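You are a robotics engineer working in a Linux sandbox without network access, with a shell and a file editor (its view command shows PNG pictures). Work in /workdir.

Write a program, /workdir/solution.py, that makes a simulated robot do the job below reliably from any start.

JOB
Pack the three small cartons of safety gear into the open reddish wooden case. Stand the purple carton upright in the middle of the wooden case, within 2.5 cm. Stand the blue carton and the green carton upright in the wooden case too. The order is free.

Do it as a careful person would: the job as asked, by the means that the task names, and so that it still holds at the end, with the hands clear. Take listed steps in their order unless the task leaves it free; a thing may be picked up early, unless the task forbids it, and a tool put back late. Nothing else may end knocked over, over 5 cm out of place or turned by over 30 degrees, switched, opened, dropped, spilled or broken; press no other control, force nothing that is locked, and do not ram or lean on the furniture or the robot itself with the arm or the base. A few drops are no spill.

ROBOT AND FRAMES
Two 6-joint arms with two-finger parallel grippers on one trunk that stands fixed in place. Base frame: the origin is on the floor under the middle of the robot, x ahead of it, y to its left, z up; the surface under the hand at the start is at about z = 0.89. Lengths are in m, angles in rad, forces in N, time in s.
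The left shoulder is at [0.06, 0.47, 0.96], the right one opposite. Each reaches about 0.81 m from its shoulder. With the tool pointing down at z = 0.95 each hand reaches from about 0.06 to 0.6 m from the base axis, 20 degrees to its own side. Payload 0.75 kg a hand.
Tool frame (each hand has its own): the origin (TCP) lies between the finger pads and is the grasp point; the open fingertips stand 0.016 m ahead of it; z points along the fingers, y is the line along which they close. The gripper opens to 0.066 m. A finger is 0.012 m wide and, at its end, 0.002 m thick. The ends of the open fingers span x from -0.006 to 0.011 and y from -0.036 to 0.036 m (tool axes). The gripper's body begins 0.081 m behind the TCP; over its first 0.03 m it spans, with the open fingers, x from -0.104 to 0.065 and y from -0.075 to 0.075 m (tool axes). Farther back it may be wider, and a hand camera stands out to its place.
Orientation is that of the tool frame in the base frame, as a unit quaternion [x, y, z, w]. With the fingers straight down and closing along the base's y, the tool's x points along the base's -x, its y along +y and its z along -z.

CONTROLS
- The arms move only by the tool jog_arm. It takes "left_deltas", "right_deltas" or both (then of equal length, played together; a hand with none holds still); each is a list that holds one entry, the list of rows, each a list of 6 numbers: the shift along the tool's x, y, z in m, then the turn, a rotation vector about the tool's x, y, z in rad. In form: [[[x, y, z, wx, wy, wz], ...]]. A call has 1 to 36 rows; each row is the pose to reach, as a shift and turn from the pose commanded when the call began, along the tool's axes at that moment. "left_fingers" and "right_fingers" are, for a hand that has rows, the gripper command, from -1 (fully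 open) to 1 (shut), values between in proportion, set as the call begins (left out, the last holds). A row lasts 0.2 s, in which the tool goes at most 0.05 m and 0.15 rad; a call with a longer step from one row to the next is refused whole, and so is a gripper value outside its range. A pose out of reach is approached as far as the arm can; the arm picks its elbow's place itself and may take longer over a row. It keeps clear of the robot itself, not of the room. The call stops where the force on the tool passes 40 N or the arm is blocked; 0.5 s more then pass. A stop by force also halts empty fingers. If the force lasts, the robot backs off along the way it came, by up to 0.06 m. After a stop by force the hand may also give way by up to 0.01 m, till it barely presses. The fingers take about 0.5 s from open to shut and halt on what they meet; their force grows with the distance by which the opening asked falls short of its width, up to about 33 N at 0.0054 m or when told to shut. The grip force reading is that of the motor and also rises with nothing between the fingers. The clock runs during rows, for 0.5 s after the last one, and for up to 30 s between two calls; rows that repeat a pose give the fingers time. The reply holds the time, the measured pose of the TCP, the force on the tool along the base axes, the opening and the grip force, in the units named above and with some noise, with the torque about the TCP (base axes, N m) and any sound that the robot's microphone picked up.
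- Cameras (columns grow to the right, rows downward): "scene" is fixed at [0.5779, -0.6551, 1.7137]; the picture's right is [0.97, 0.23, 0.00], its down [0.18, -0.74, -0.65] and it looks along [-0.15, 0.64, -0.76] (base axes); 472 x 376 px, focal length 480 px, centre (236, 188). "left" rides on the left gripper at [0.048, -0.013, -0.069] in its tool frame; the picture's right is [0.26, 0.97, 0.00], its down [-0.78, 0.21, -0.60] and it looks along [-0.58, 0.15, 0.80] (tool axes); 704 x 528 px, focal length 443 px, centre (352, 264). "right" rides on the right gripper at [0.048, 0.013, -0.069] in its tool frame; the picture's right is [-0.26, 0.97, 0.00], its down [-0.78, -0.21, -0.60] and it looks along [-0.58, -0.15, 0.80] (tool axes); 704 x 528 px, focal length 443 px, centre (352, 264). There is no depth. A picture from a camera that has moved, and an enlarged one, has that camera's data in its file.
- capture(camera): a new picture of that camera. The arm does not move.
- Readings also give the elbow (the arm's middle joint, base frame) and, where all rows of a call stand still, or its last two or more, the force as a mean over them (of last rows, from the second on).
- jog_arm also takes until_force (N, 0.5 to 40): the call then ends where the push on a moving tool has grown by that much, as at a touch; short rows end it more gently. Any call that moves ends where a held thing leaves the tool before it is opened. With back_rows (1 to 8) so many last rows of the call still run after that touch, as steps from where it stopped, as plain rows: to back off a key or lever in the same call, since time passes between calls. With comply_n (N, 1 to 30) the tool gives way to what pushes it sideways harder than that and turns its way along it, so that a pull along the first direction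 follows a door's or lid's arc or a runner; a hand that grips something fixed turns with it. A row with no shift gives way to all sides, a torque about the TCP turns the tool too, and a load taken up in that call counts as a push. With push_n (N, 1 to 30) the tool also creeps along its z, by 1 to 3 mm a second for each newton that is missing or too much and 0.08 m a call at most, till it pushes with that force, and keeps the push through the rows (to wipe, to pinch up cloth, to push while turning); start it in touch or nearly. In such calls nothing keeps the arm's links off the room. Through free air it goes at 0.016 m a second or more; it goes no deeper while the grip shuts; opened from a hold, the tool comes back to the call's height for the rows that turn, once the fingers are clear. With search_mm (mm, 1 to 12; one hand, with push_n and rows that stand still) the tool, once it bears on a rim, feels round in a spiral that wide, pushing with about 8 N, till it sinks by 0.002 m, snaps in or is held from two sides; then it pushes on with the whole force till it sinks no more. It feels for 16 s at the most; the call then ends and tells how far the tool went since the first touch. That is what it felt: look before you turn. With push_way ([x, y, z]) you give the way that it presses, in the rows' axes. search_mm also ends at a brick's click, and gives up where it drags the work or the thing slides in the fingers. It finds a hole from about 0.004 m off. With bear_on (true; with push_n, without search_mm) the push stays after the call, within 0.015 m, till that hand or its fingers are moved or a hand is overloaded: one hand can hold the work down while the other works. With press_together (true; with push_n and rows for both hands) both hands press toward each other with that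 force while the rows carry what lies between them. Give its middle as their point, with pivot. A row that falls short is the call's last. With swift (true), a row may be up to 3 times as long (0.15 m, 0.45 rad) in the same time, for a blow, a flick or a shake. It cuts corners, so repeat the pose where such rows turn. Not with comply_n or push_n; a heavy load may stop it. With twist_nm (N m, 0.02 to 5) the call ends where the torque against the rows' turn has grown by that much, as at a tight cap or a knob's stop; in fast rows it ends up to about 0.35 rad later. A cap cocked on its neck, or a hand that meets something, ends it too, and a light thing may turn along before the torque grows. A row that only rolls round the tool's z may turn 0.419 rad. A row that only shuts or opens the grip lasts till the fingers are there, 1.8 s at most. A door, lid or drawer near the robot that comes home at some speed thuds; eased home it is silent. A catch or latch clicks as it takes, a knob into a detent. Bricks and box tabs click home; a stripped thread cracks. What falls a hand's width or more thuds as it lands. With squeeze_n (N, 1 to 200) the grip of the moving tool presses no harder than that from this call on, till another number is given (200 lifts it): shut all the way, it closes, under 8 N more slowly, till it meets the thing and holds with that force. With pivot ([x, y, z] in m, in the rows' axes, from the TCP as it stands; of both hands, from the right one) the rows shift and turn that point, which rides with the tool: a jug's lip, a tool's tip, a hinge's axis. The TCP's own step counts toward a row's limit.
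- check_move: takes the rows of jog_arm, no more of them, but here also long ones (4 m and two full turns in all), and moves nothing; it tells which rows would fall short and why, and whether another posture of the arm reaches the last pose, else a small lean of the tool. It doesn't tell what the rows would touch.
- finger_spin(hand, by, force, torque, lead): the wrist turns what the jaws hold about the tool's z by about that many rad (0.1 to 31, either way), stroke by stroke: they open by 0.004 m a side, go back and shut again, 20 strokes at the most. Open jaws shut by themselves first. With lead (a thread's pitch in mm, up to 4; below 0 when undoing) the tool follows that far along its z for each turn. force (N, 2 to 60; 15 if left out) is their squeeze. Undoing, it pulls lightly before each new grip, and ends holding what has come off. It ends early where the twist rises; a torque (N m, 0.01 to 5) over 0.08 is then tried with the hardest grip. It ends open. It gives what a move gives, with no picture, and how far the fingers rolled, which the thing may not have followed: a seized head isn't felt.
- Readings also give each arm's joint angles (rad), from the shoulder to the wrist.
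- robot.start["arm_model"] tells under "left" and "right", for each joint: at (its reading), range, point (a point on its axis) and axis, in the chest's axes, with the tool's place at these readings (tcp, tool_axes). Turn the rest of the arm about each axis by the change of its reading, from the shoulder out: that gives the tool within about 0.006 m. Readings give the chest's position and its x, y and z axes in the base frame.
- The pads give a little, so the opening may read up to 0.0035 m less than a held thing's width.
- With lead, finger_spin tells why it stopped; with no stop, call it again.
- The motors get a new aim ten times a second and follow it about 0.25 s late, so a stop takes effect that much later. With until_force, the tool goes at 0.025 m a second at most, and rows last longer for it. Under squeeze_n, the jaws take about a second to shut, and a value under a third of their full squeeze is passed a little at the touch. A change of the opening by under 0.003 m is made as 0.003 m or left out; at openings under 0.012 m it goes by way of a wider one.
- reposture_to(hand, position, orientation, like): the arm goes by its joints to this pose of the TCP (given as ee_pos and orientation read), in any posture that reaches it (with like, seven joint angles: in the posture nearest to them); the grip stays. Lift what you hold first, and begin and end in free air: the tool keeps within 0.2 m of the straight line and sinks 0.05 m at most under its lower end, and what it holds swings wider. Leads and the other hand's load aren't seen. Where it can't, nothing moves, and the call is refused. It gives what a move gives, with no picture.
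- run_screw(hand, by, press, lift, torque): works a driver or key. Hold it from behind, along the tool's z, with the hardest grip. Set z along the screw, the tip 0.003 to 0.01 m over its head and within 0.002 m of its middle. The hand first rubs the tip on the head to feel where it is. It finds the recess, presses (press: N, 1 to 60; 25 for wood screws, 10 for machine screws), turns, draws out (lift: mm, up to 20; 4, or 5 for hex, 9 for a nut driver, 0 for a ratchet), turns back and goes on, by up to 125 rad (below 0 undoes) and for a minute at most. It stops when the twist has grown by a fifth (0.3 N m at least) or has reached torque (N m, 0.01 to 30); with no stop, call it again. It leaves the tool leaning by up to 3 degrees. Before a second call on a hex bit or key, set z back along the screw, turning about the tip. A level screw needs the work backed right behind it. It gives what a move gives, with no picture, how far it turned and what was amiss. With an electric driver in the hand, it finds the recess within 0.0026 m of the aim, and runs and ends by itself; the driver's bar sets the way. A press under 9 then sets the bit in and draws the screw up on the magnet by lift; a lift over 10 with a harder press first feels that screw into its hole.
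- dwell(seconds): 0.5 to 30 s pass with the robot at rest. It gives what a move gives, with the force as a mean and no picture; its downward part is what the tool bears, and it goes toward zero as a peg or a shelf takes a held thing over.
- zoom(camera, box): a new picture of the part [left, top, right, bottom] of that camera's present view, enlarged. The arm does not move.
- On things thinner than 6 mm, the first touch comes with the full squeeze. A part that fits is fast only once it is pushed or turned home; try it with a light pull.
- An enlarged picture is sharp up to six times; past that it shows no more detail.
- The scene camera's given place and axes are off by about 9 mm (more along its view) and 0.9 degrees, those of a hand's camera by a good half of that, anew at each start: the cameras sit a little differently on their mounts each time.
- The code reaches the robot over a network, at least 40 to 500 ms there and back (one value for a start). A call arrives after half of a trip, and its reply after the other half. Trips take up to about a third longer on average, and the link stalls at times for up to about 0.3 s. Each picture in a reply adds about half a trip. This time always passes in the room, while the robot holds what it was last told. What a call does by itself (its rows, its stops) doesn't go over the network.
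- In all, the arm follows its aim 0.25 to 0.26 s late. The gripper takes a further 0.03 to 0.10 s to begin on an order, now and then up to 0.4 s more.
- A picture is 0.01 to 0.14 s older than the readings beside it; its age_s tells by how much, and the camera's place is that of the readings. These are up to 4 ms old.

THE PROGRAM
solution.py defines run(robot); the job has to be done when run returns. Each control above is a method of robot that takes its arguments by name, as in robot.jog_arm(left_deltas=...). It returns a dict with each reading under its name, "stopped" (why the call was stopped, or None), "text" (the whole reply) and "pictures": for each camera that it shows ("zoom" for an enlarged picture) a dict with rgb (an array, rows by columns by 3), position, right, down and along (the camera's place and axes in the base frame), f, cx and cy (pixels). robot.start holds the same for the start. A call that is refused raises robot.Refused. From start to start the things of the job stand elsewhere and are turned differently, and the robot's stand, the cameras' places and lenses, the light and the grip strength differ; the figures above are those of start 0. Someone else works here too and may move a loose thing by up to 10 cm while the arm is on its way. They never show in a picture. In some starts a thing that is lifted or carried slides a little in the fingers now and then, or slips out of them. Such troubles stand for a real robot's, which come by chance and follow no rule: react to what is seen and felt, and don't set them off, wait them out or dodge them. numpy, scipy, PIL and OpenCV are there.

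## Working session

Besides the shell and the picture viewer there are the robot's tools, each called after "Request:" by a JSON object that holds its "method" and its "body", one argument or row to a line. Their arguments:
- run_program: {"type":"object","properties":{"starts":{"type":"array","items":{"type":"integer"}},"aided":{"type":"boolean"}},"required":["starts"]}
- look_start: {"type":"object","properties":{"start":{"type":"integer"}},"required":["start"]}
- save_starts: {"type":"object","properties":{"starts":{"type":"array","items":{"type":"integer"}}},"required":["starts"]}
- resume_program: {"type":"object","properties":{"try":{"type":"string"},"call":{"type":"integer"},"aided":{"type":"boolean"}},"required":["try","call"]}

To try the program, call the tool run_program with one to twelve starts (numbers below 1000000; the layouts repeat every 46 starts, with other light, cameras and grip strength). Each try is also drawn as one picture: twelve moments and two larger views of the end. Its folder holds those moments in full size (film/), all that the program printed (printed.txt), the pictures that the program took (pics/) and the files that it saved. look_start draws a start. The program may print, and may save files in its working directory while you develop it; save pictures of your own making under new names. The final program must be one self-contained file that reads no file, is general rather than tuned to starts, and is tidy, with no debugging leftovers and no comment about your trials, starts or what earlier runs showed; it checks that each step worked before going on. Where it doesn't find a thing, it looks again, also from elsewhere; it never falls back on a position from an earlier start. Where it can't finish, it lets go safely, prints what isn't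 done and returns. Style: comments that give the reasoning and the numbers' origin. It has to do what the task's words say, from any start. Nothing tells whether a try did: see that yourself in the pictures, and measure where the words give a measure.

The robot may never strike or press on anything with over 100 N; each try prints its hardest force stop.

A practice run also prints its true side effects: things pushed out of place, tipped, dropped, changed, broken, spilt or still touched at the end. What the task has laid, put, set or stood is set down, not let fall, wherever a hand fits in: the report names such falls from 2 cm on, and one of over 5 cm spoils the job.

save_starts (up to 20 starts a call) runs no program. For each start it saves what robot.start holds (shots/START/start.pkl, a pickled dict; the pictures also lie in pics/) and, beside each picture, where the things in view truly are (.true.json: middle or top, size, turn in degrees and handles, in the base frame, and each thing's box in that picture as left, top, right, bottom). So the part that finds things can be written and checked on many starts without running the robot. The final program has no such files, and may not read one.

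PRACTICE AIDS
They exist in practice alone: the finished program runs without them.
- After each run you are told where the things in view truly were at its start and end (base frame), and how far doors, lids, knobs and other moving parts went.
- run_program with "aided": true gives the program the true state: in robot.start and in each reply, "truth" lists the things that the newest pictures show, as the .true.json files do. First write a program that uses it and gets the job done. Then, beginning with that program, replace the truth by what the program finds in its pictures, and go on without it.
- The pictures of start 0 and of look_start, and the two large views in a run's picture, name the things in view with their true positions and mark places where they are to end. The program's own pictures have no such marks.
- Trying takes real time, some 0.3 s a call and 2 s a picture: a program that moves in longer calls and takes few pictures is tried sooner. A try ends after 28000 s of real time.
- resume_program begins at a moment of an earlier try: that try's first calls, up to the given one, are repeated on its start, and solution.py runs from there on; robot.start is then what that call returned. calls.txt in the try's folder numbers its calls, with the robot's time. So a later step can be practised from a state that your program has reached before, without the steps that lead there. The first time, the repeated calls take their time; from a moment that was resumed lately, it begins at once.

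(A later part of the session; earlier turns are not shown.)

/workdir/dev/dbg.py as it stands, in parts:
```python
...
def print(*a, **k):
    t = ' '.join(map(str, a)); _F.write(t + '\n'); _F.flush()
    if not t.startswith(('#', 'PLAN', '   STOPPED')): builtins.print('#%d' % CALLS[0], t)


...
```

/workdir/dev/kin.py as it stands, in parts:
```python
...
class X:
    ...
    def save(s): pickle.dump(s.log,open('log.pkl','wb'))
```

Request:
{"method": "run_program", "body": {
  "starts": [212,213,214,215,216,217,218,219,220,221,222,223],
  "aided": false
}}

```text
start 212: the program ran to its end; ended at 243 s after 164 calls; force stops 0; side effects: none; picture: runs/027_start212/film.png
truly, at the start (base frame, m): box of mask filters middle [0.382, -0.051, 0.94], turned 90.0 degrees; cherry box top [0.658, -0.124, 0.9], turned -9.0 degrees; box of nitrile gloves middle [0.378, -0.219, 0.94], turned -41.0 degrees; box of lens wipes middle [0.478, 0.137, 0.94], turned 174.0 degrees; cherry box middle [0.658, -0.124, 0.925], turned -9.0 degrees
truly, at the end (base frame, m): box of mask filters middle [0.659, -0.125, 0.95], turned 50.0 degrees; cherry box top [0.658, -0.124, 0.9], turned -9.0 degrees; box of nitrile gloves middle [0.606, -0.197, 0.95], turned -9.0 degrees; box of lens wipes middle [0.637, -0.048, 0.95], turned 6.0 degrees; hex bolt middle [0.397, 0.548, 0.898], turned 40.0 degrees; sanding blank middle [0.59, 0.504, 0.905], turned 70.0 degrees
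truly, parts that move: tailstock crank turns from 0 (shut) to 1440 (open) degrees: 0 at the start, 0 to 0 on the way, 0 at the end
All cartons are packed.

start 213: the program ran to its end; ended at 200 s after 130 calls; force stops 0; side effects: none; picture: runs/027_start213/film.png
truly, at the start (base frame, m): box of mask filters middle [0.315, -0.064, 0.94], turned 90.0 degrees; cherry box top [0.609, -0.016, 0.9], turned -13.0 degrees; box of nitrile gloves middle [0.478, -0.288, 0.94], turned -26.0 degrees; box of lens wipes middle [0.304, 0.126, 0.94], turned -140.0 degrees; cherry box middle [0.609, -0.016, 0.925], turned -13.0 degrees
truly, at the end (base frame, m): box of mask filters middle [0.607, -0.016, 0.95], turned 61.0 degrees; cherry box top [0.609, -0.016, 0.9], turned -13.0 degrees; box of nitrile gloves middle [0.631, -0.092, 0.95], turned 61.0 degrees; box of lens wipes middle [0.59, 0.071, 0.95], turned -14.0 degrees; sanding blank middle [0.59, 0.483, 0.905], turned 70.0 degrees; wrench middle [0.389, -0.68, 0.893], turned 20.0 degrees
All cartons are packed.

start 214: the program ran to its end; ended at 183 s after 130 calls; force stops 0; side effects: none; picture: runs/027_start214/film.png
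truly, at the start (base frame, m): box of mask filters middle [0.319, 0.044, 0.94], turned 90.0 degrees; cherry box top [0.588, -0.014, 0.9], turned 138.0 degrees; box of nitrile gloves middle [0.322, -0.078, 0.94], turned 38.0 degrees; box of lens wipes middle [0.382, 0.054, 0.94], turned 88.0 degrees; cherry box middle [0.588, -0.014, 0.925], turned 138.0 degrees
truly, at the end (base frame, m): box of mask filters middle [0.586, -0.015, 0.95], turned 154.0 degrees; cherry box top [0.588, -0.014, 0.9], turned 138.0 degrees; box of nitrile gloves middle [0.559, -0.093, 0.95], turned 48.0 degrees; box of lens wipes middle [0.611, 0.071, 0.95], turned 139.0 degrees
Trying anew: the green one is not to be seen where it was
All cartons are packed.

start 215: the program ran to its end; ended at 142 s after 128 calls; force stops 0; side effects: none; picture: runs/027_start215/film.png
truly, at the start (base frame, m): box of mask filters middle [0.305, -0.043, 0.94], turned 90.0 degrees; cherry box top [0.646, 0.118, 0.9], turned -171.0 degrees; box of nitrile gloves middle [0.307, -0.206, 0.94], turned 116.0 degrees; box of lens wipes middle [0.41, 0.088, 0.94], turned -27.0 degrees; cherry box middle [0.646, 0.118, 0.925], turned -171.0 degrees
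truly, at the end (base frame, m): box of mask filters middle [0.646, 0.114, 0.95], turned 129.0 degrees; box of nitrile gloves middle [0.627, 0.042, 0.95], turned 159.0 degrees; box of lens wipes middle [0.596, 0.189, 0.95], turned 9.0 degrees; sanding blank middle [0.59, 0.57, 0.905], turned 70.0 degrees
All cartons are packed.

start 216: the program ran to its end; ended at 160 s after 127 calls; force stops 0; side effects: none; picture: runs/027_start216/film.png
truly, at the start (base frame, m): box of mask filters middle [0.416, -0.103, 0.94], turned 90.0 degrees; cherry box top [0.591, -0.003, 0.9], turned 10.0 degrees; box of nitrile gloves middle [0.331, -0.093, 0.94], turned -167.0 degrees; box of lens wipes middle [0.376, 0.132, 0.94], turned 38.0 degrees; cherry box middle [0.591, -0.003, 0.925], turned 10.0 degrees
truly, at the end (base frame, m): box of mask filters middle [0.6, 0.007, 0.95], turned 131.0 degrees; cherry box top [0.591, -0.003, 0.9], turned 10.0 degrees; box of nitrile gloves middle [0.573, -0.077, 0.95], turned -125.0 degrees; box of lens wipes middle [0.617, 0.084, 0.95], turned -65.0 degrees; hex bolt middle [0.447, 0.698, 0.898], turned 40.0 degrees; sanding blank middle [0.589, 0.57, 0.905], turned 70.0 degrees
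All cartons are packed.

start 217: the program ran to its end; ended at 128 s after 118 calls; force stops 0; side effects: none; picture: runs/027_start217/film.png
truly, at the start (base frame, m): box of mask filters middle [0.396, 0.146, 0.94], turned 90.0 degrees; cherry box top [0.605, 0.02, 0.9], turned 86.0 degrees; box of nitrile gloves middle [0.33, -0.083, 0.94], turned -13.0 degrees; box of lens wipes middle [0.468, 0.355, 0.94], turned -73.0 degrees; cherry box middle [0.605, 0.02, 0.925], turned 86.0 degrees
truly, at the end (base frame, m): box of mask filters middle [0.603, 0.018, 0.95], turned 147.0 degrees; box of nitrile gloves middle [0.541, -0.014, 0.95], turned -18.0 degrees; box of lens wipes middle [0.528, 0.066, 0.95], turned -32.0 degrees
All cartons are packed.

start 218: the program ran to its end; ended at 172 s after 124 calls; force stops 0; side effects: none; picture: runs/027_start218/film.png
truly, at the start (base frame, m): box of mask filters middle [0.267, 0.021, 0.94], turned 90.0 degrees; cherry box top [0.47, 0.097, 0.9], turned -133.0 degrees; box of nitrile gloves middle [0.332, -0.169, 0.94], turned -134.0 degrees; box of lens wipes middle [0.266, 0.17, 0.94], turned 90.0 degrees; cherry box middle [0.47, 0.097, 0.925], turned -133.0 degrees
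truly, at the end (base frame, m): box of mask filters middle [0.469, 0.097, 0.95], turned 153.0 degrees; box of nitrile gloves middle [0.508, 0.021, 0.95], turned -149.0 degrees; box of lens wipes middle [0.439, 0.178, 0.95], turned 46.0 degrees; sanding blank middle [0.446, 0.62, 0.905], turned 70.0 degrees; cherry box middle [0.47, 0.097, 0.925], turned -133.0 degrees
All cartons are packed.

start 219: the program ran to its end; ended at 165 s after 127 calls; force stops 0; side effects: none; picture: runs/027_start219/film.png
truly, at the start (base frame, m): box of mask filters middle [0.464, -0.011, 0.94], turned 90.0 degrees; cherry box top [0.672, -0.048, 0.9], turned 2.0 degrees; box of nitrile gloves middle [0.391, -0.341, 0.94], turned 30.0 degrees; box of lens wipes middle [0.35, 0.0, 0.94], turned -160.0 degrees; hex bolt middle [0.447, 0.648, 0.898], turned 40.0 degrees; cedar offcut middle [0.348, 0.85, 0.899], turned 87.0 degrees; sanding blank middle [0.64, 0.435, 0.905], turned 70.0 degrees; cherry box middle [0.672, -0.048, 0.925], turned 2.0 degrees
truly, at the end (base frame, m): box of mask filters middle [0.659, -0.054, 0.95], turned 17.0 degrees; box of nitrile gloves middle [0.643, -0.126, 0.95], turned 32.0 degrees; box of lens wipes middle [0.631, 0.032, 0.95], turned 137.0 degrees; hex bolt middle [0.447, 0.648, 0.898], turned 40.0 degrees; sanding blank middle [0.64, 0.435, 0.905], turned 70.0 degrees
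All cartons are packed.

start 220: the program ran to its end; ended at 206 s after 161 calls; force stops 0; side effects: none; picture: runs/027_start220/film.png
truly, at the start (base frame, m): box of mask filters middle [0.375, 0.143, 0.94], turned 90.0 degrees; cherry box top [0.693, 0.081, 0.9], turned -167.0 degrees; box of nitrile gloves middle [0.427, -0.101, 0.94], turned 89.0 degrees; box of lens wipes middle [0.281, 0.062, 0.94], turned -177.0 degrees
truly, at the end (base frame, m): box of mask filters middle [0.692, 0.08, 0.95], turned 132.0 degrees; box of nitrile gloves middle [0.675, -0.022, 0.95], turned 14.0 degrees; box of lens wipes middle [0.64, 0.15, 0.95], turned -167.0 degrees; wrench middle [0.389, -0.68, 0.893], turned 20.0 degrees
All cartons are packed.

start 221: the program ran to its end; ended at 174 s after 134 calls; force stops 0; side effects: none; picture: runs/027_start221/film.png
truly, at the start (base frame, m): box of mask filters middle [0.361, 0.177, 0.94], turned 90.0 degrees; cherry box top [0.728, 0.165, 0.9], turned 79.0 degrees; box of nitrile gloves middle [0.495, -0.026, 0.94], turned 178.0 degrees; box of lens wipes middle [0.495, 0.203, 0.94], turned 87.0 degrees
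truly, at the end (base frame, m): box of mask filters middle [0.723, 0.174, 0.95], turned 154.0 degrees; cherry box top [0.728, 0.165, 0.9], turned 79.0 degrees; box of nitrile gloves middle [0.651, 0.138, 0.95], turned 168.0 degrees; box of lens wipes middle [0.661, 0.227, 0.95], turned 154.0 degrees
Trying anew: the way to the purple carton's spot is not as planned
All cartons are packed.

start 222: the program ran to its end; ended at 158 s after 129 calls; force stops 0; side effects: none; picture: runs/027_start222/film.png
truly, at the start (base frame, m): box of mask filters middle [0.353, -0.055, 0.94], turned 90.0 degrees; cherry box top [0.537, 0.077, 0.9], turned -162.0 degrees; box of nitrile gloves middle [0.395, -0.195, 0.94], turned -117.0 degrees; box of lens wipes middle [0.351, 0.145, 0.94], turned 74.0 degrees; cherry box middle [0.537, 0.077, 0.925], turned -162.0 degrees
truly, at the end (base frame, m): box of mask filters middle [0.534, 0.074, 0.95], turned 168.0 degrees; cherry box top [0.537, 0.077, 0.9], turned -162.0 degrees; box of nitrile gloves middle [0.521, -0.001, 0.95], turned -163.0 degrees; box of lens wipes middle [0.554, 0.156, 0.95], turned -57.0 degrees; sanding blank middle [0.503, 0.57, 0.905], turned 70.0 degrees; hex bolt middle [0.447, 0.698, 0.898], turned 40.0 degrees
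All cartons are packed.

start 223: the program ran to its end; ended at 205 s after 139 calls; force stops 0; side effects: none; picture: runs/027_start223/film.png
truly, at the start (base frame, m): box of mask filters middle [0.304, -0.012, 0.94], turned 90.0 degrees; cherry box top [0.602, -0.05, 0.9], turned 180.0 degrees; box of nitrile gloves middle [0.373, -0.152, 0.94], turned -89.0 degrees; box of lens wipes middle [0.373, 0.083, 0.94], turned -70.0 degrees; cherry box middle [0.602, -0.05, 0.925], turned 180.0 degrees
truly, at the end (base frame, m): box of mask filters middle [0.603, -0.048, 0.95], turned 44.0 degrees; box of nitrile gloves middle [0.56, -0.13, 0.95], turned 179.0 degrees; box of lens wipes middle [0.565, 0.029, 0.95], turned -45.0 degrees; wrench middle [0.389, -0.68, 0.893], turned 20.0 degrees; sanding blank middle [0.59, 0.581, 0.905], turned 70.0 degrees
All cartons are packed.
```

```bash
cd /workdir && md5sum solution.py runs/027_start223/solution.py && python - <<'E'
import numpy as np
from PIL import Image, ImageDraw
# case (x,y,yaw); purple, blue, green (x,y,yaw), as reported at the end of run 027
R={212:[(.658,-.124,-9),(.659,-.125,50),(.606,-.197,-9),(.637,-.048,6)],
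213:[(.609,-.016,-13),(.607,-.016,61),(.631,-.092,61),(.59,.071,-14)],
214:[(.588,-.014,138),(.586,-.015,154),(.559,-.093,48),(.611,.071,139)],
215:[(.646,.118,-171),(.646,.114,129),(.627,.042,159),(.596,.189,9)],
216:[(.591,-.003,10),(.6,.007,131),(.573,-.077,-125),(.617,.084,-65)],
217:[(.605,.02,86),(.603,.018,147),(.541,-.014,-18),(.528,.066,-32)],
218:[(.47,.097,-133),(.469,.097,153),(.508,.021,-149),(.439,.178,46)],
219:[(.672,-.048,2),(.659,-.054,17),(.643,-.126,32),(.631,.032,137)],
220:[(.693,.081,-167),(.692,.08,132),(.675,-.022,14),(.64,.15,-167)],
221:[(.728,.165,79),(.723,.174,154),(.651,.138,168),(.661,.227,154)],
222:[(.537,.077,-162),(.534,.074,168),(.521,-.001,-163),(.554,.156,-57)],
223:[(.602,-.05,180),(.603,-.048,44),(.56,-.13,179),(.565,.029,-45)]}
rot=lambda a:np.array([[np.cos(a),-np.sin(a)],[np.sin(a),np.cos(a)]])
C=np.array([[i*.0375,j*.02] for i in(1,-1) for j in(1,-1)])
for s,(c,*bs) in R.items():
    room=[(np.array([.09,.13])-np.abs((C@rot(np.radians(b[2])).T+b[:2]-np.array(c[:2]))@rot(np.radians(c[2])))).min()*1e3 for b in bs]
    print(s,'purple off %.1f mm'%(1e3*np.hypot(bs[0][0]-c[0],bs[0][1]-c[1])),'room to walls',np.round(room))
M=Image.new('RGB',(4*400,3*320))
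for k,s in enumerate(R):
    im=Image.open(f'runs/027_start{s}/film.png').convert('RGB').crop((69,600,571,1000)).resize((400,320))
    ImageDraw.Draw(im).text((5,5),str(s),fill='white'); M.paste(im,(k%4*400,k//4*320))
M.save('dev/ends027.png')
E
```

```text
295cd40a9cb90c1e8108ea04d5688350  solution.py
295cd40a9cb90c1e8108ea04d5688350  runs/027_start223/solution.py
212 purple off 1.4 mm room to walls [52. 13. 16.]
213 purple off 2.0 mm room to walls [58. 19. 14.]
214 purple off 2.2 mm room to walls [48. 14. 12.]
215 purple off 4.0 mm room to walls [53. 17. 14.]
216 purple off 13.5 mm room to walls [43. 19.  7.]
217 purple off 2.8 mm room to walls [52. 23.  7.]
218 purple off 1.0 mm room to walls [60. 19. 14.]
219 purple off 14.3 mm room to walls [35. 16.  8.]
220 purple off 1.4 mm room to walls [53. 11. 16.]
221 purple off 10.3 mm room to walls [53. 22. 11.]
222 purple off 4.2 mm room to walls [44. 13. 19.]
223 purple off 2.2 mm room to walls [48. 10. 10.]
```

View /workdir/dev/ends027.png

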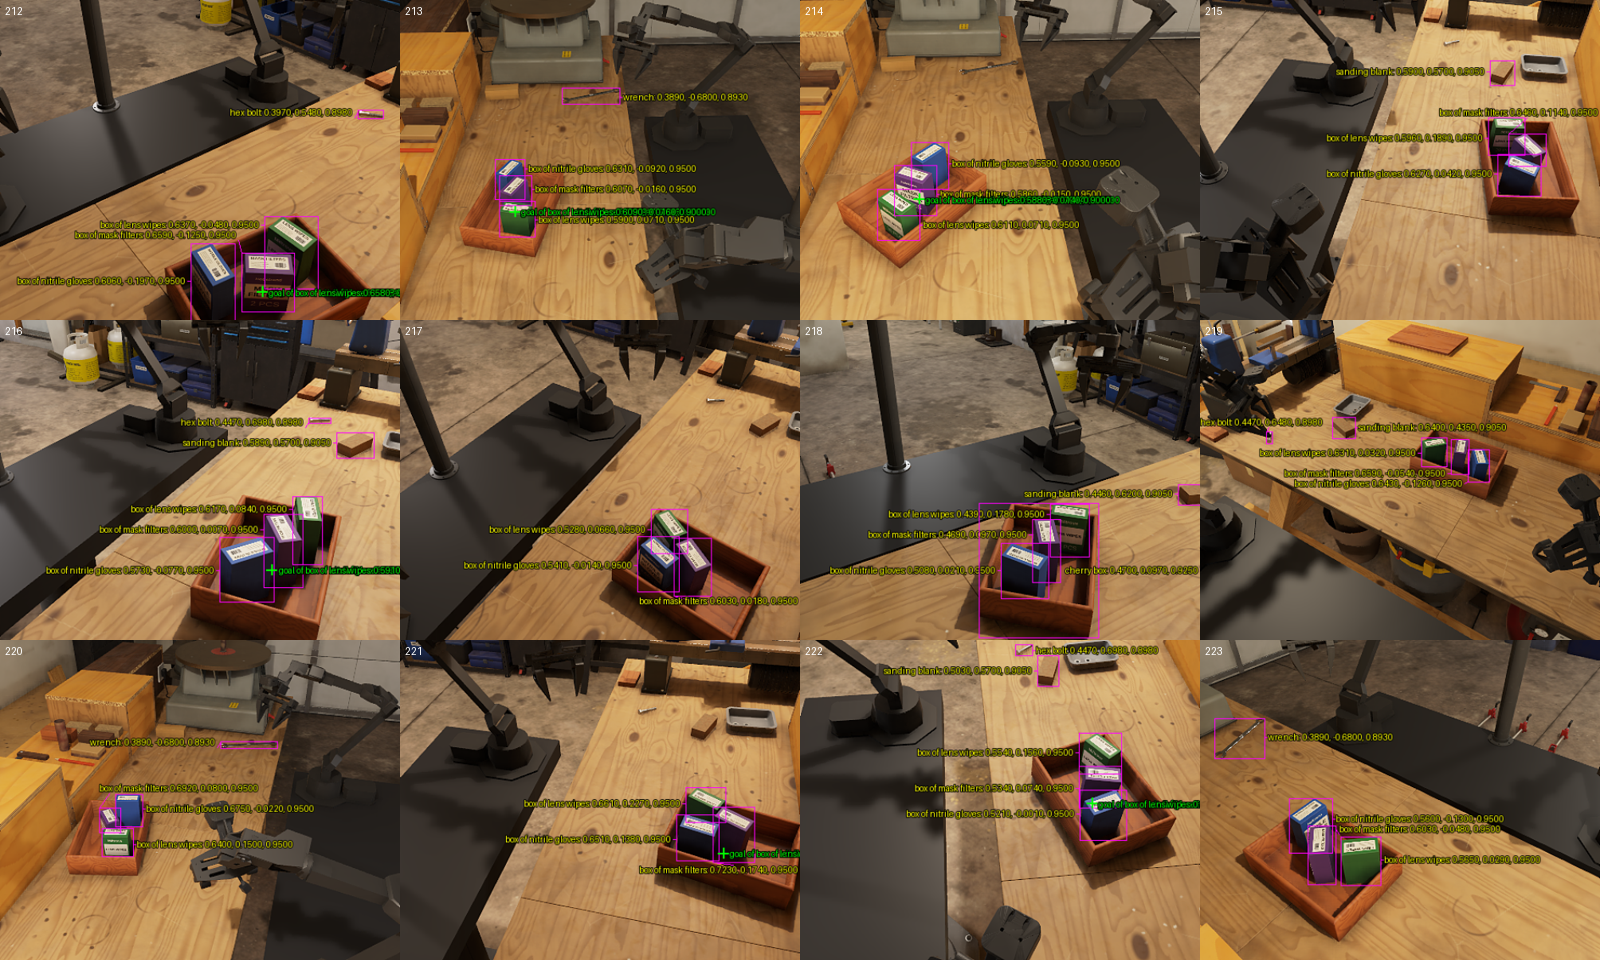

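Request:
{"method": "run_program", "body": {
  "starts": [224,225,226,227,228,229,230,231,232,233,234],
  "aided": false
}}

```text
start 224: the program ran to its end; ended at 288 s after 215 calls; force stops 0; side effects: none; picture: runs/028_start224/film.png
truly, at the start (base frame, m): box of mask filters middle [0.426, -0.155, 0.94], turned 90.0 degrees; cherry box top [0.722, -0.19, 0.9], turned 80.0 degrees; box of nitrile gloves middle [0.38, -0.327, 0.94], turned 116.0 degrees; box of lens wipes middle [0.426, 0.123, 0.94], turned -20.0 degrees
truly, at the end (base frame, m): box of mask filters middle [0.721, -0.188, 0.95], turned 5.0 degrees; box of nitrile gloves middle [0.66, -0.138, 0.95], turned -175.0 degrees; box of lens wipes middle [0.637, -0.215, 0.95], turned -115.0 degrees; sanding blank middle [0.64, 0.453, 0.905], turned 70.0 degrees
The blue carton has slid by 0.018 m; it is set down to be taken anew.
All cartons are packed.

start 225: the program ran to its end; ended at 143 s after 127 calls; force stops 0; side effects: none; picture: runs/028_start225/film.png
truly, at the start (base frame, m): box of mask filters middle [0.304, 0.089, 0.94], turned 90.0 degrees; cherry box top [0.639, 0.003, 0.9], turned 124.0 degrees; box of nitrile gloves middle [0.368, -0.034, 0.94], turned -113.0 degrees; box of lens wipes middle [0.381, 0.086, 0.94], turned 153.0 degrees; cherry box middle [0.639, 0.003, 0.925], turned 124.0 degrees
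truly, at the end (base frame, m): box of mask filters middle [0.632, 0.011, 0.95], turned 124.0 degrees; cherry box top [0.639, 0.003, 0.9], turned 125.0 degrees; box of nitrile gloves middle [0.591, -0.064, 0.95], turned -146.0 degrees; box of lens wipes middle [0.553, -0.009, 0.95], turned 125.0 degrees; wrench middle [0.389, -0.68, 0.893], turned 20.0 degrees
All cartons are packed.

start 226: the program ran to its end; ended at 299 s after 205 calls; force stops 0; side effects: none; picture: runs/028_start226/film.png
truly, at the start (base frame, m): box of mask filters middle [0.35, -0.252, 0.94], turned 90.0 degrees; cherry box top [0.668, -0.169, 0.9], turned -89.0 degrees; box of nitrile gloves middle [0.394, -0.346, 0.94], turned 82.0 degrees; box of lens wipes middle [0.419, -0.022, 0.94], turned -38.0 degrees; hex bolt middle [0.397, 0.648, 0.898], turned 40.0 degrees; sanding blank middle [0.59, 0.39, 0.905], turned 70.0 degrees; hex nut middle [0.686, 0.426, 0.899], turned 1.0 degrees; hex nut middle [0.719, 0.429, 0.899], turned -1.0 degrees; screw tray middle [0.73, 0.45, 0.905], turned 4.0 degrees; hex nut middle [0.75, 0.425, 0.898], turned 2.0 degrees
truly, at the end (base frame, m): box of mask filters middle [0.666, -0.167, 0.95], turned -149.0 degrees; cherry box top [0.668, -0.169, 0.9], turned -89.0 degrees; box of nitrile gloves middle [0.59, -0.209, 0.95], turned 92.0 degrees; box of lens wipes middle [0.608, -0.128, 0.95], turned -166.0 degrees; sanding blank middle [0.59, 0.39, 0.905], turned 70.0 degrees
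The green carton has slid by 0.016 m; it is set down to be taken anew.
The green carton has slid by 0.017 m; it is set down to be taken anew.
All cartons are packed.

start 227: the program ran to its end; ended at 188 s after 142 calls; force stops 0; side effects: none; picture: runs/028_start227/film.png
truly, at the start (base frame, m): box of mask filters middle [0.561, 0.007, 0.94], turned 90.0 degrees; cherry box top [0.701, 0.207, 0.9], turned 179.0 degrees; box of nitrile gloves middle [0.378, 0.013, 0.94], turned -67.0 degrees; box of lens wipes middle [0.384, 0.327, 0.94], turned 132.0 degrees; wrench middle [0.439, -0.78, 0.893], turned 20.0 degrees; hex bolt middle [0.447, 0.648, 0.898], turned 40.0 degrees; cherry box middle [0.701, 0.207, 0.925], turned 179.0 degrees
truly, at the end (base frame, m): box of mask filters middle [0.702, 0.206, 0.95], turned 120.0 degrees; box of nitrile gloves middle [0.662, 0.287, 0.95], turned 0.0 degrees; box of lens wipes middle [0.681, 0.122, 0.95], turned 164.0 degrees; hex bolt middle [0.447, 0.648, 0.898], turned 40.0 degrees
Trying anew: the left hand does not get to its place
All cartons are packed.

start 228: the program ran to its end; ended at 167 s after 120 calls; force stops 0; side effects: none; picture: runs/028_start228/film.png
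truly, at the start (base frame, m): box of mask filters middle [0.313, -0.226, 0.94], turned 90.0 degrees; cherry box top [0.671, -0.321, 0.9], turned -88.0 degrees; box of nitrile gloves middle [0.457, -0.359, 0.94], turned 71.0 degrees; box of lens wipes middle [0.414, -0.043, 0.94], turned -5.0 degrees; hex bolt middle [0.397, 0.448, 0.898], turned 40.0 degrees; sanding blank middle [0.622, 0.32, 0.905], turned 70.0 degrees; hex nut middle [0.718, 0.356, 0.899], turned 1.0 degrees; cherry box middle [0.671, -0.321, 0.925], turned -88.0 degrees; hex nut middle [0.751, 0.359, 0.899], turned -1.0 degrees; screw tray middle [0.762, 0.38, 0.905], turned 4.0 degrees
truly, at the end (base frame, m): box of mask filters middle [0.667, -0.317, 0.95], turned 18.0 degrees; cherry box top [0.671, -0.321, 0.9], turned -88.0 degrees; box of nitrile gloves middle [0.599, -0.281, 0.95], turned 32.0 degrees; box of lens wipes middle [0.591, -0.366, 0.95], turned 33.0 degrees; hex bolt middle [0.397, 0.448, 0.898], turned 40.0 degrees; sanding blank middle [0.622, 0.32, 0.905], turned 70.0 degrees
truly, parts that move: tailstock crank turns from 0 (shut) to 1440 (open) degrees: 0 at the start, 0 to 0 on the way, 0 at the end
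All cartons are packed.

start 229: the program ran to its end; ended at 159 s after 120 calls; force stops 0; side effects: none; picture: runs/028_start229/film.png
truly, at the start (base frame, m): box of mask filters middle [0.354, 0.001, 0.94], turned 90.0 degrees; cherry box top [0.539, 0.04, 0.9], turned 89.0 degrees; box of nitrile gloves middle [0.463, -0.131, 0.94], turned -171.0 degrees; box of lens wipes middle [0.424, 0.202, 0.94], turned 108.0 degrees; cherry box middle [0.539, 0.04, 0.925], turned 89.0 degrees
truly, at the end (base frame, m): box of mask filters middle [0.538, 0.04, 0.95], turned 134.0 degrees; cherry box top [0.539, 0.04, 0.9], turned 89.0 degrees; box of nitrile gloves middle [0.456, 0.012, 0.95], turned -153.0 degrees; box of lens wipes middle [0.611, 0.068, 0.95], turned 120.0 degrees
All cartons are packed.

start 230: the program ran to its end; ended at 128 s after 120 calls; force stops 0; side effects: none; picture: runs/028_start230/film.png
truly, at the start (base frame, m): box of mask filters middle [0.468, -0.217, 0.94], turned 90.0 degrees; cherry box top [0.673, -0.096, 0.9], turned 133.0 degrees; box of nitrile gloves middle [0.359, -0.194, 0.94], turned -100.0 degrees; box of lens wipes middle [0.445, -0.003, 0.94], turned 68.0 degrees; cherry box middle [0.673, -0.096, 0.925], turned 133.0 degrees
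truly, at the end (base frame, m): box of mask filters middle [0.674, -0.094, 0.95], turned 43.0 degrees; cherry box top [0.673, -0.096, 0.9], turned 133.0 degrees; box of nitrile gloves middle [0.655, -0.177, 0.95], turned -152.0 degrees; box of lens wipes middle [0.581, -0.114, 0.95], turned 57.0 degrees; sanding blank middle [0.64, 0.432, 0.905], turned 70.0 degrees
All cartons are packed.

start 231: the program ran to its end; ended at 140 s after 126 calls; force stops 0; side effects: none; picture: runs/028_start231/film.png
truly, at the start (base frame, m): box of mask filters middle [0.427, 0.184, 0.94], turned 90.0 degrees; cherry box top [0.635, 0.111, 0.9], turned 177.0 degrees; box of nitrile gloves middle [0.367, -0.168, 0.94], turned 94.0 degrees; box of lens wipes middle [0.339, 0.159, 0.94], turned 75.0 degrees; cherry box middle [0.635, 0.111, 0.925], turned 177.0 degrees
truly, at the end (base frame, m): box of mask filters middle [0.636, 0.109, 0.95], turned 133.0 degrees; box of nitrile gloves middle [0.591, 0.031, 0.95], turned 163.0 degrees; box of lens wipes middle [0.599, 0.192, 0.95], turned 177.0 degrees
All cartons are packed.

start 232: the program ran to its end; ended at 203 s after 159 calls; force stops 0; side effects: box lens wipes tipped; box lens wipes was dropped, not set down; picture: runs/028_start232/film.png
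truly, at the start (base frame, m): box of mask filters middle [0.353, 0.04, 0.94], turned 90.0 degrees; cherry box top [0.595, 0.016, 0.9], turned -159.0 degrees; box of nitrile gloves middle [0.484, -0.228, 0.94], turned -160.0 degrees; box of lens wipes middle [0.41, 0.06, 0.94], turned 90.0 degrees; cherry box middle [0.595, 0.016, 0.925], turned -159.0 degrees
truly, at the end (base frame, m): box of mask filters middle [0.596, 0.013, 0.95], turned -37.0 degrees; cherry box top [0.595, 0.016, 0.9], turned -159.0 degrees; box of nitrile gloves middle [0.587, -0.072, 0.95], turned -159.0 degrees; box of lens wipes middle [0.324, 0.03, 0.91], turned 101.0 degrees; sanding blank middle [0.59, 0.51, 0.905], turned 70.0 degrees
Trying anew: the way to the purple carton's spot is not as planned
The green carton has slid by 0.041 m; it is set down to be taken anew.
Trying anew: the left arm was stopped in row 3 (left hand): the held thing left the tool; the commanded pose is now the measured one
Not done: green not packed.

start 233: the program ran to its end; ended at 153 s after 120 calls; force stops 0; side effects: none; picture: runs/028_start233/film.png
truly, at the start (base frame, m): box of mask filters middle [0.376, 0.022, 0.94], turned 90.0 degrees; cherry box top [0.582, 0.157, 0.9], turned 108.0 degrees; box of nitrile gloves middle [0.335, -0.126, 0.94], turned -43.0 degrees; box of lens wipes middle [0.326, 0.164, 0.94], turned 86.0 degrees; cherry box middle [0.582, 0.157, 0.925], turned 108.0 degrees
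truly, at the end (base frame, m): box of mask filters middle [0.582, 0.157, 0.95], turned 168.0 degrees; cherry box top [0.582, 0.157, 0.9], turned 108.0 degrees; box of nitrile gloves middle [0.652, 0.213, 0.95], turned -56.0 degrees; box of lens wipes middle [0.537, 0.097, 0.95], turned -177.0 degrees; sanding blank middle [0.544, 0.62, 0.905], turned 70.0 degrees; cherry box middle [0.582, 0.157, 0.925], turned 108.0 degrees
All cartons are packed.

start 234: the program ran to its end; ended at 234 s after 204 calls; force stops 0; side effects: none; picture: runs/028_start234/film.png
truly, at the start (base frame, m): box of mask filters middle [0.383, -0.054, 0.94], turned 90.0 degrees; cherry box top [0.65, -0.099, 0.9], turned -59.0 degrees; box of nitrile gloves middle [0.3, -0.187, 0.94], turned -151.0 degrees; box of lens wipes middle [0.282, 0.162, 0.94], turned 168.0 degrees; cherry box middle [0.65, -0.099, 0.925], turned -59.0 degrees
truly, at the end (base frame, m): box of mask filters middle [0.65, -0.096, 0.95], turned 30.0 degrees; cherry box top [0.65, -0.099, 0.9], turned -59.0 degrees; box of nitrile gloves middle [0.61, -0.182, 0.95], turned -165.0 degrees; box of lens wipes middle [0.568, -0.094, 0.95], turned -135.0 degrees; hex bolt middle [0.397, 0.648, 0.898], turned 40.0 degrees; sanding blank middle [0.59, 0.552, 0.905], turned 70.0 degrees
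The green carton has slid by 0.040 m; it is set down to be taken anew.
All cartons are packed.
```

Request:
{"method": "run_program", "body": {
  "starts": [235,236,237,238,239,240,241,242,243,244,245],
  "aided": false
}}

```text
start 235: the program ran to its end; ended at 185 s after 172 calls; force stops 0; side effects: none; picture: runs/029_start235/film.png
truly, at the start (base frame, m): box of mask filters middle [0.297, 0.061, 0.94], turned 90.0 degrees; cherry box top [0.599, -0.155, 0.9], turned 170.0 degrees; box of nitrile gloves middle [0.339, -0.115, 0.94], turned 111.0 degrees; box of lens wipes middle [0.481, 0.072, 0.94], turned -162.0 degrees; cherry box middle [0.599, -0.155, 0.925], turned 170.0 degrees
truly, at the end (base frame, m): box of mask filters middle [0.599, -0.157, 0.95], turned 35.0 degrees; cherry box top [0.599, -0.155, 0.9], turned 170.0 degrees; box of nitrile gloves middle [0.626, -0.232, 0.95], turned 65.0 degrees; box of lens wipes middle [0.572, -0.079, 0.95], turned 170.0 degrees; hex bolt middle [0.397, 0.548, 0.898], turned 40.0 degrees; sanding blank middle [0.59, 0.556, 0.905], turned 70.0 degrees; cedar offcut middle [0.298, 0.75, 0.899], turned 87.0 degrees
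truly, parts that move: tailstock crank turns from 0 (shut) to 1440 (open) degrees: 0 at the start, 0 to 0 on the way, 0 at the end
The purple carton has slid by 0.029 m; it is set down to be taken anew.
All cartons are packed.

start 236: the program ran to its end; ended at 139 s after 129 calls; force stops 0; side effects: none; picture: runs/029_start236/film.png
truly, at the start (base frame, m): box of mask filters middle [0.312, -0.195, 0.94], turned 90.0 degrees; cherry box top [0.688, -0.069, 0.9], turned -17.0 degrees; box of nitrile gloves middle [0.47, -0.129, 0.94], turned 81.0 degrees; box of lens wipes middle [0.284, 0.016, 0.94], turned -48.0 degrees; cherry box middle [0.688, -0.069, 0.925], turned -17.0 degrees
truly, at the end (base frame, m): box of mask filters middle [0.689, -0.068, 0.95], turned 43.0 degrees; cherry box top [0.688, -0.069, 0.9], turned -17.0 degrees; box of nitrile gloves middle [0.701, -0.155, 0.95], turned 59.0 degrees; box of lens wipes middle [0.625, -0.133, 0.95], turned -152.0 degrees; sanding blank middle [0.59, 0.474, 0.905], turned 70.0 degrees
All cartons are packed.

start 237: the program ran to its end; ended at 192 s after 128 calls; force stops 0; side effects: none; picture: runs/029_start237/film.png
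truly, at the start (base frame, m): box of mask filters middle [0.361, -0.006, 0.94], turned 90.0 degrees; cherry box top [0.58, 0.019, 0.9], turned 95.0 degrees; box of nitrile gloves middle [0.297, -0.196, 0.94], turned 59.0 degrees; box of lens wipes middle [0.291, 0.099, 0.94], turned -8.0 degrees; cherry box middle [0.58, 0.019, 0.925], turned 95.0 degrees
truly, at the end (base frame, m): box of mask filters middle [0.579, 0.019, 0.95], turned 35.0 degrees; box of nitrile gloves middle [0.504, -0.036, 0.95], turned 20.0 degrees; box of lens wipes middle [0.497, 0.052, 0.95], turned -84.0 degrees
All cartons are packed.

start 238: the program ran to its end; ended at 163 s after 122 calls; force stops 0; side effects: none; picture: runs/029_start238/film.png
truly, at the start (base frame, m): box of mask filters middle [0.453, -0.029, 0.94], turned 90.0 degrees; cherry box top [0.665, 0.072, 0.9], turned 12.0 degrees; box of nitrile gloves middle [0.368, -0.02, 0.94], turned -174.0 degrees; box of lens wipes middle [0.445, 0.217, 0.94], turned -70.0 degrees; wrench middle [0.439, -0.78, 0.893], turned 20.0 degrees; cherry box middle [0.665, 0.072, 0.925], turned 12.0 degrees
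truly, at the end (base frame, m): box of mask filters middle [0.666, 0.07, 0.95], turned 132.0 degrees; box of nitrile gloves middle [0.644, -0.016, 0.95], turned -138.0 degrees; box of lens wipes middle [0.608, 0.138, 0.95], turned 11.0 degrees; hex bolt middle [0.447, 0.648, 0.898], turned 40.0 degrees
All cartons are packed.

start 239: the program ran to its end; ended at 179 s after 177 calls; force stops 0; side effects: none; picture: runs/029_start239/film.png
truly, at the start (base frame, m): box of mask filters middle [0.423, 0.063, 0.94], turned 90.0 degrees; cherry box top [0.716, 0.231, 0.9], turned -103.0 degrees; box of nitrile gloves middle [0.468, -0.078, 0.94], turned -37.0 degrees; box of lens wipes middle [0.426, 0.226, 0.94], turned 46.0 degrees; cherry box middle [0.716, 0.231, 0.925], turned -103.0 degrees
truly, at the end (base frame, m): box of mask filters middle [0.716, 0.231, 0.95], turned 167.0 degrees; cherry box top [0.716, 0.231, 0.9], turned -103.0 degrees; box of nitrile gloves middle [0.628, 0.199, 0.95], turned 3.0 degrees; box of lens wipes middle [0.66, 0.294, 0.95], turned 3.0 degrees; hex bolt middle [0.497, 0.648, 0.898], turned 40.0 degrees
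The blue carton has slid by 0.036 m; it is set down to be taken anew.
All cartons are packed.

start 240: the program ran to its end; ended at 138 s after 126 calls; force stops 0; side effects: none; picture: runs/029_start240/film.png
truly, at the start (base frame, m): box of mask filters middle [0.29, 0.074, 0.94], turned 90.0 degrees; cherry box top [0.704, 0.169, 0.9], turned -18.0 degrees; box of nitrile gloves middle [0.363, 0.016, 0.94], turned 49.0 degrees; box of lens wipes middle [0.349, 0.26, 0.94], turned -37.0 degrees
truly, at the end (base frame, m): box of mask filters middle [0.703, 0.164, 0.95], turned 162.0 degrees; box of nitrile gloves middle [0.698, 0.243, 0.95], turned 163.0 degrees; box of lens wipes middle [0.645, 0.114, 0.95], turned -17.0 degrees
All cartons are packed.

start 241: the program ran to its end; ended at 129 s after 119 calls; force stops 0; side effects: none; picture: runs/029_start241/film.png
truly, at the start (base frame, m): box of mask filters middle [0.277, -0.018, 0.94], turned 90.0 degrees; cherry box top [0.585, 0.116, 0.9], turned 165.0 degrees; box of nitrile gloves middle [0.359, -0.001, 0.94], turned -133.0 degrees; box of lens wipes middle [0.289, 0.106, 0.94], turned 140.0 degrees; cherry box middle [0.585, 0.116, 0.925], turned 165.0 degrees
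truly, at the end (base frame, m): box of mask filters middle [0.588, 0.114, 0.95], turned 120.0 degrees; cherry box top [0.585, 0.116, 0.9], turned 165.0 degrees; box of nitrile gloves middle [0.568, 0.199, 0.95], turned -15.0 degrees; box of lens wipes middle [0.56, 0.053, 0.95], turned 135.0 degrees; sanding blank middle [0.542, 0.57, 0.905], turned 70.0 degrees; hex bolt middle [0.397, 0.698, 0.898], turned 40.0 degrees
All cartons are packed.

start 242: the program ran to its end; ended at 184 s after 127 calls; force stops 0; side effects: none; picture: runs/029_start242/film.png
truly, at the start (base frame, m): box of mask filters middle [0.374, -0.18, 0.94], turned 90.0 degrees; cherry box top [0.57, -0.233, 0.9], turned 6.0 degrees; box of nitrile gloves middle [0.383, -0.336, 0.94], turned 131.0 degrees; box of lens wipes middle [0.419, 0.125, 0.94], turned -120.0 degrees; cherry box middle [0.57, -0.233, 0.925], turned 6.0 degrees
truly, at the end (base frame, m): box of mask filters middle [0.569, -0.233, 0.95], turned 20.0 degrees; cherry box top [0.57, -0.233, 0.9], turned 6.0 degrees; box of nitrile gloves middle [0.608, -0.3, 0.95], turned -113.0 degrees; box of lens wipes middle [0.523, -0.164, 0.95], turned -173.0 degrees; sanding blank middle [0.59, 0.444, 0.905], turned 70.0 degrees; cherry box middle [0.57, -0.233, 0.925], turned 6.0 degrees; hex bolt middle [0.397, 0.698, 0.898], turned 40.0 degrees
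All cartons are packed.

start 243: the program ran to its end; ended at 160 s after 123 calls; force stops 0; side effects: none; picture: runs/029_start243/film.png
truly, at the start (base frame, m): box of mask filters middle [0.269, -0.14, 0.94], turned 90.0 degrees; cherry box top [0.476, 0.016, 0.9], turned -112.0 degrees; box of nitrile gloves middle [0.282, -0.254, 0.94], turned -74.0 degrees; box of lens wipes middle [0.27, 0.07, 0.94], turned 90.0 degrees; cherry box middle [0.476, 0.016, 0.925], turned -112.0 degrees
truly, at the end (base frame, m): box of mask filters middle [0.476, 0.018, 0.95], turned 22.0 degrees; box of nitrile gloves middle [0.537, -0.018, 0.95], turned -143.0 degrees; box of lens wipes middle [0.428, 0.079, 0.95], turned 173.0 degrees; sanding blank middle [0.45, 0.52, 0.905], turned 70.0 degrees
All cartons are packed.

start 244: the program ran to its end; ended at 228 s after 211 calls; force stops 0; side effects: none; picture: runs/029_start244/film.png
truly, at the start (base frame, m): box of mask filters middle [0.473, 0.129, 0.94], turned 90.0 degrees; cherry box top [0.68, 0.23, 0.9], turned 18.0 degrees; box of nitrile gloves middle [0.492, -0.074, 0.94], turned 43.0 degrees; box of lens wipes middle [0.378, 0.276, 0.94], turned -118.0 degrees
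truly, at the end (base frame, m): box of mask filters middle [0.68, 0.229, 0.95], turned 153.0 degrees; box of nitrile gloves middle [0.675, 0.152, 0.95], turned -177.0 degrees; box of lens wipes middle [0.62, 0.294, 0.95], turned 18.0 degrees; hex bolt middle [0.447, 0.698, 0.898], turned 40.0 degrees
Trying anew: the way to the purple carton's spot is not as planned
The blue carton has slid by 0.018 m; it is set down to be taken anew.
All cartons are packed.

start 245: the program ran to its end; ended at 218 s after 173 calls; force stops 0; side effects: none; picture: runs/029_start245/film.png
truly, at the start (base frame, m): box of mask filters middle [0.348, 0.282, 0.94], turned 90.0 degrees; cherry box top [0.564, 0.219, 0.9], turned 92.0 degrees; box of nitrile gloves middle [0.472, -0.018, 0.94], turned 11.0 degrees; box of lens wipes middle [0.485, 0.386, 0.94], turned -81.0 degrees; cherry box middle [0.564, 0.219, 0.925], turned 92.0 degrees; wrench middle [0.389, -0.73, 0.893], turned 20.0 degrees
truly, at the end (base frame, m): box of mask filters middle [0.562, 0.222, 0.95], turned -41.0 degrees; cherry box top [0.564, 0.219, 0.9], turned 92.0 degrees; box of nitrile gloves middle [0.634, 0.245, 0.95], turned 109.0 degrees; box of lens wipes middle [0.498, 0.184, 0.95], turned -11.0 degrees; cherry box middle [0.564, 0.219, 0.925], turned 92.0 degrees; hex bolt middle [0.397, 0.698, 0.898], turned 40.0 degrees
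All cartons are packed.
```

View /workdir/runs/028_start232/film.png

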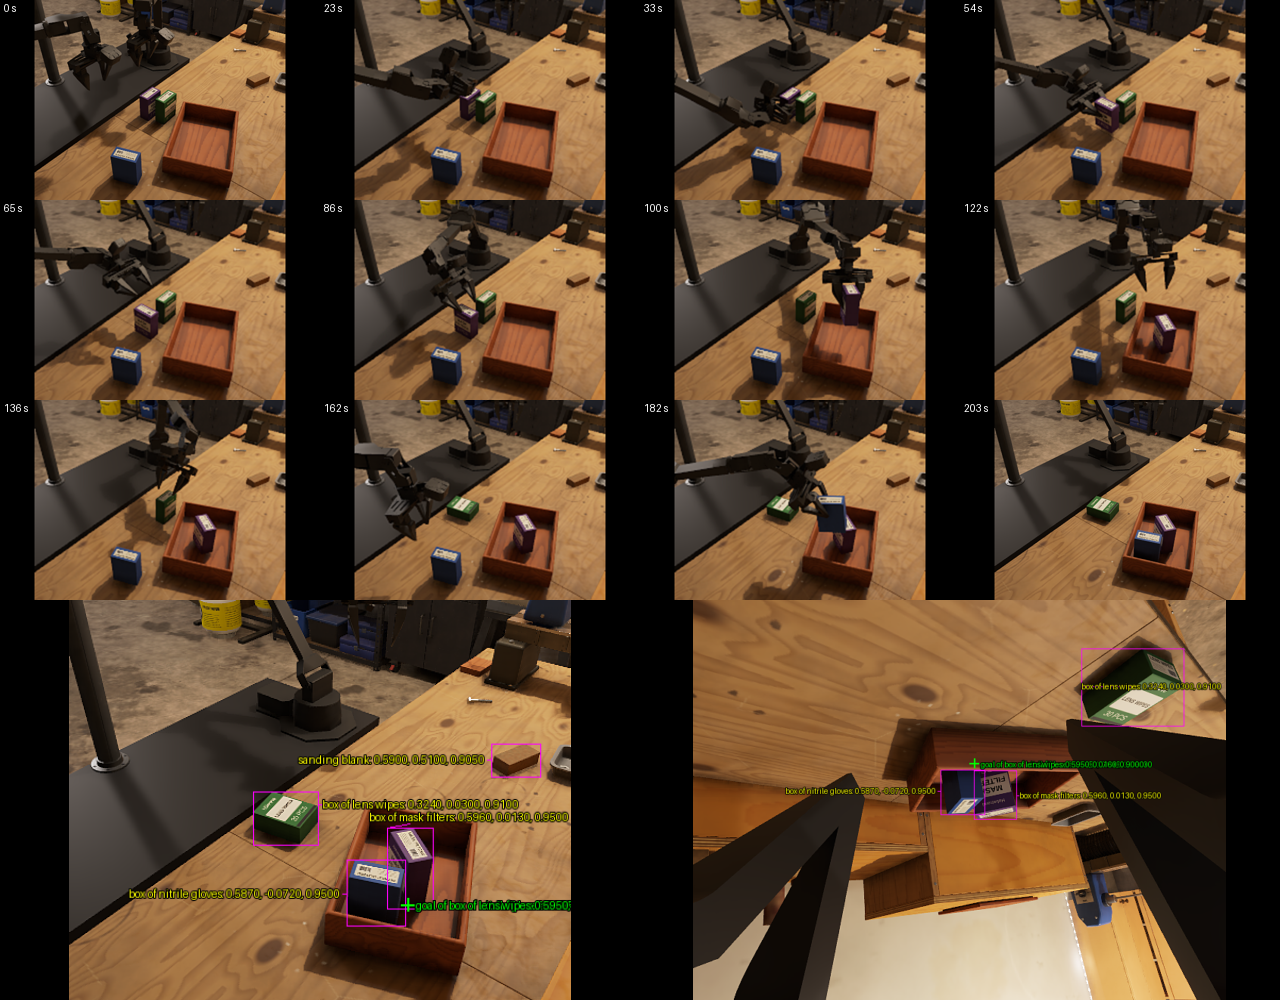

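```bash
cd /workdir && md5sum solution.py runs/029_start245/solution.py && cat runs/028_start232/printed.txt && tail -42 runs/028_start232/calls.txt | cut -c1-200; ls runs/028_start232/pics | tail -40 | grep png; echo; grep -c "slid" runs/02[789]_*/printed.txt | grep -v ":0"; grep -H "Trying" runs/02[789]_*/printed.txt; python - <<'E'
import numpy as np
from PIL import Image, ImageDraw
R={224:(.722,-.19,.721,-.188),225:(.639,.003,.632,.011),226:(.668,-.169,.666,-.167),227:(.701,.207,.702,.206),228:(.671,-.321,.667,-.317),
229:(.539,.04,.538,.04),230:(.673,-.096,.674,-.094),231:(.635,.111,.636,.109),232:(.595,.016,.596,.013),233:(.582,.157,.582,.157),234:(.65,-.099,.65,-.096),
235:(.599,-.155,.599,-.157),236:(.688,-.069,.689,-.068),237:(.58,.019,.579,.019),238:(.665,.072,.666,.07),239:(.716,.231,.716,.231),240:(.704,.169,.703,.164),
241:(.585,.116,.588,.114),242:(.57,-.233,.569,-.233),243:(.476,.016,.476,.018),244:(.68,.23,.68,.229),245:(.564,.219,.562,.222)}
print({s:round(1e3*float(np.hypot(v[0]-v[2],v[1]-v[3])),1) for s,v in R.items()})
M=Image.new('RGB',(6*330,4*264))
for k,s in enumerate(R):
    im=Image.open(f'runs/0{28 if s<235 else 29}_start{s}/film.png').convert('RGB').crop((69,600,571,1000)).resize((330,264))
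    ImageDraw.Draw(im).text((5,5),str(s),fill='white'); M.paste(im,(k%6*330,k//6*264))
M.save('dev/ends029.png')
E
```

```text
295cd40a9cb90c1e8108ea04d5688350  solution.py
295cd40a9cb90c1e8108ea04d5688350  runs/029_start245/solution.py
Trying anew: the way to the purple carton's spot is not as planned
The green carton has slid by 0.041 m; it is set down to be taken anew.
Trying anew: the left arm was stopped in row 3 (left hand): the held thing left the tool; the commanded pose is now the measured one
Not done: green not packed.
118 155.2 s capture
119 155.7 s zoom
120 160.4 s jog_arm
121 161.8 s jog_arm
122 162.0 s zoom
123 162.4 s capture
124 164.3 s jog_arm
125 164.5 s zoom
126 164.9 s capture
127 166.4 s jog_arm
128 166.6 s capture
129 168.2 s jog_arm
130 170.7 s jog_arm
131 170.9 s capture
132 172.0 s jog_arm
133 174.1 s jog_arm
134 176.4 s jog_arm
135 176.6 s capture
136 177.0 s zoom
137 177.6 s capture
138 181.9 s jog_arm
139 182.0 s capture
140 182.5 s zoom
141 182.9 s capture
142 184.1 s jog_arm
143 185.0 s jog_arm
144 188.5 s jog_arm
145 188.7 s capture
146 189.1 s zoom
147 189.5 s capture
148 191.1 s jog_arm
149 192.0 s jog_arm
150 193.0 s jog_arm
151 194.5 s jog_arm
152 195.8 s jog_arm
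153 197.1 s jog_arm
154 197.3 s zoom
155 197.7 s capture
156 202.2 s jog_arm
157 202.4 s capture
158 202.8 s capture
159 203.3 s zoom
145_zoom.png
146_right.png
148_zoom.png
149_right.png
151_right.png
155_right.png
159_left.png
160_zoom.png
161_right.png
164_left.png
165_zoom.png
166_right.png
170_left.png
171_zoom.png
172_right.png
180_zoom.png
181_right.png
184_left.png
185_right.png
186_zoom.png

runs/028_start224/printed.txt:1
runs/028_start226/printed.txt:2
runs/028_start232/printed.txt:1
runs/028_start234/printed.txt:1
runs/029_start235/printed.txt:1
runs/029_start239/printed.txt:1
runs/029_start244/printed.txt:1
runs/027_start214/printed.txt:Trying anew: the green one is not to be seen where it was
runs/027_start221/printed.txt:Trying anew: the way to the purple carton's spot is not as planned
runs/028_start227/printed.txt:Trying anew: the left hand does not get to its place
runs/028_start232/printed.txt:Trying anew: the way to the purple carton's spot is not as planned
runs/028_start232/printed.txt:Trying anew: the left arm was stopped in row 3 (left hand): the held thing left the tool; the commanded pose is now the measured one
runs/029_start244/printed.txt:Trying anew: the way to the purple carton's spot is not as planned
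{224: 2.2, 225: 10.6, 226: 2.8, 227: 1.4, 228: 5.7, 229: 1.0, 230: 2.2, 231: 2.2, 232: 3.2, 233: 0.0, 234: 3.0, 235: 2.0, 236: 1.4, 237: 1.0, 238: 2.2, 239: 0.0, 240: 5.1, 241: 3.6, 242: 1.0, 243: 2.0, 244: 1.0, 245: 3.6}
```

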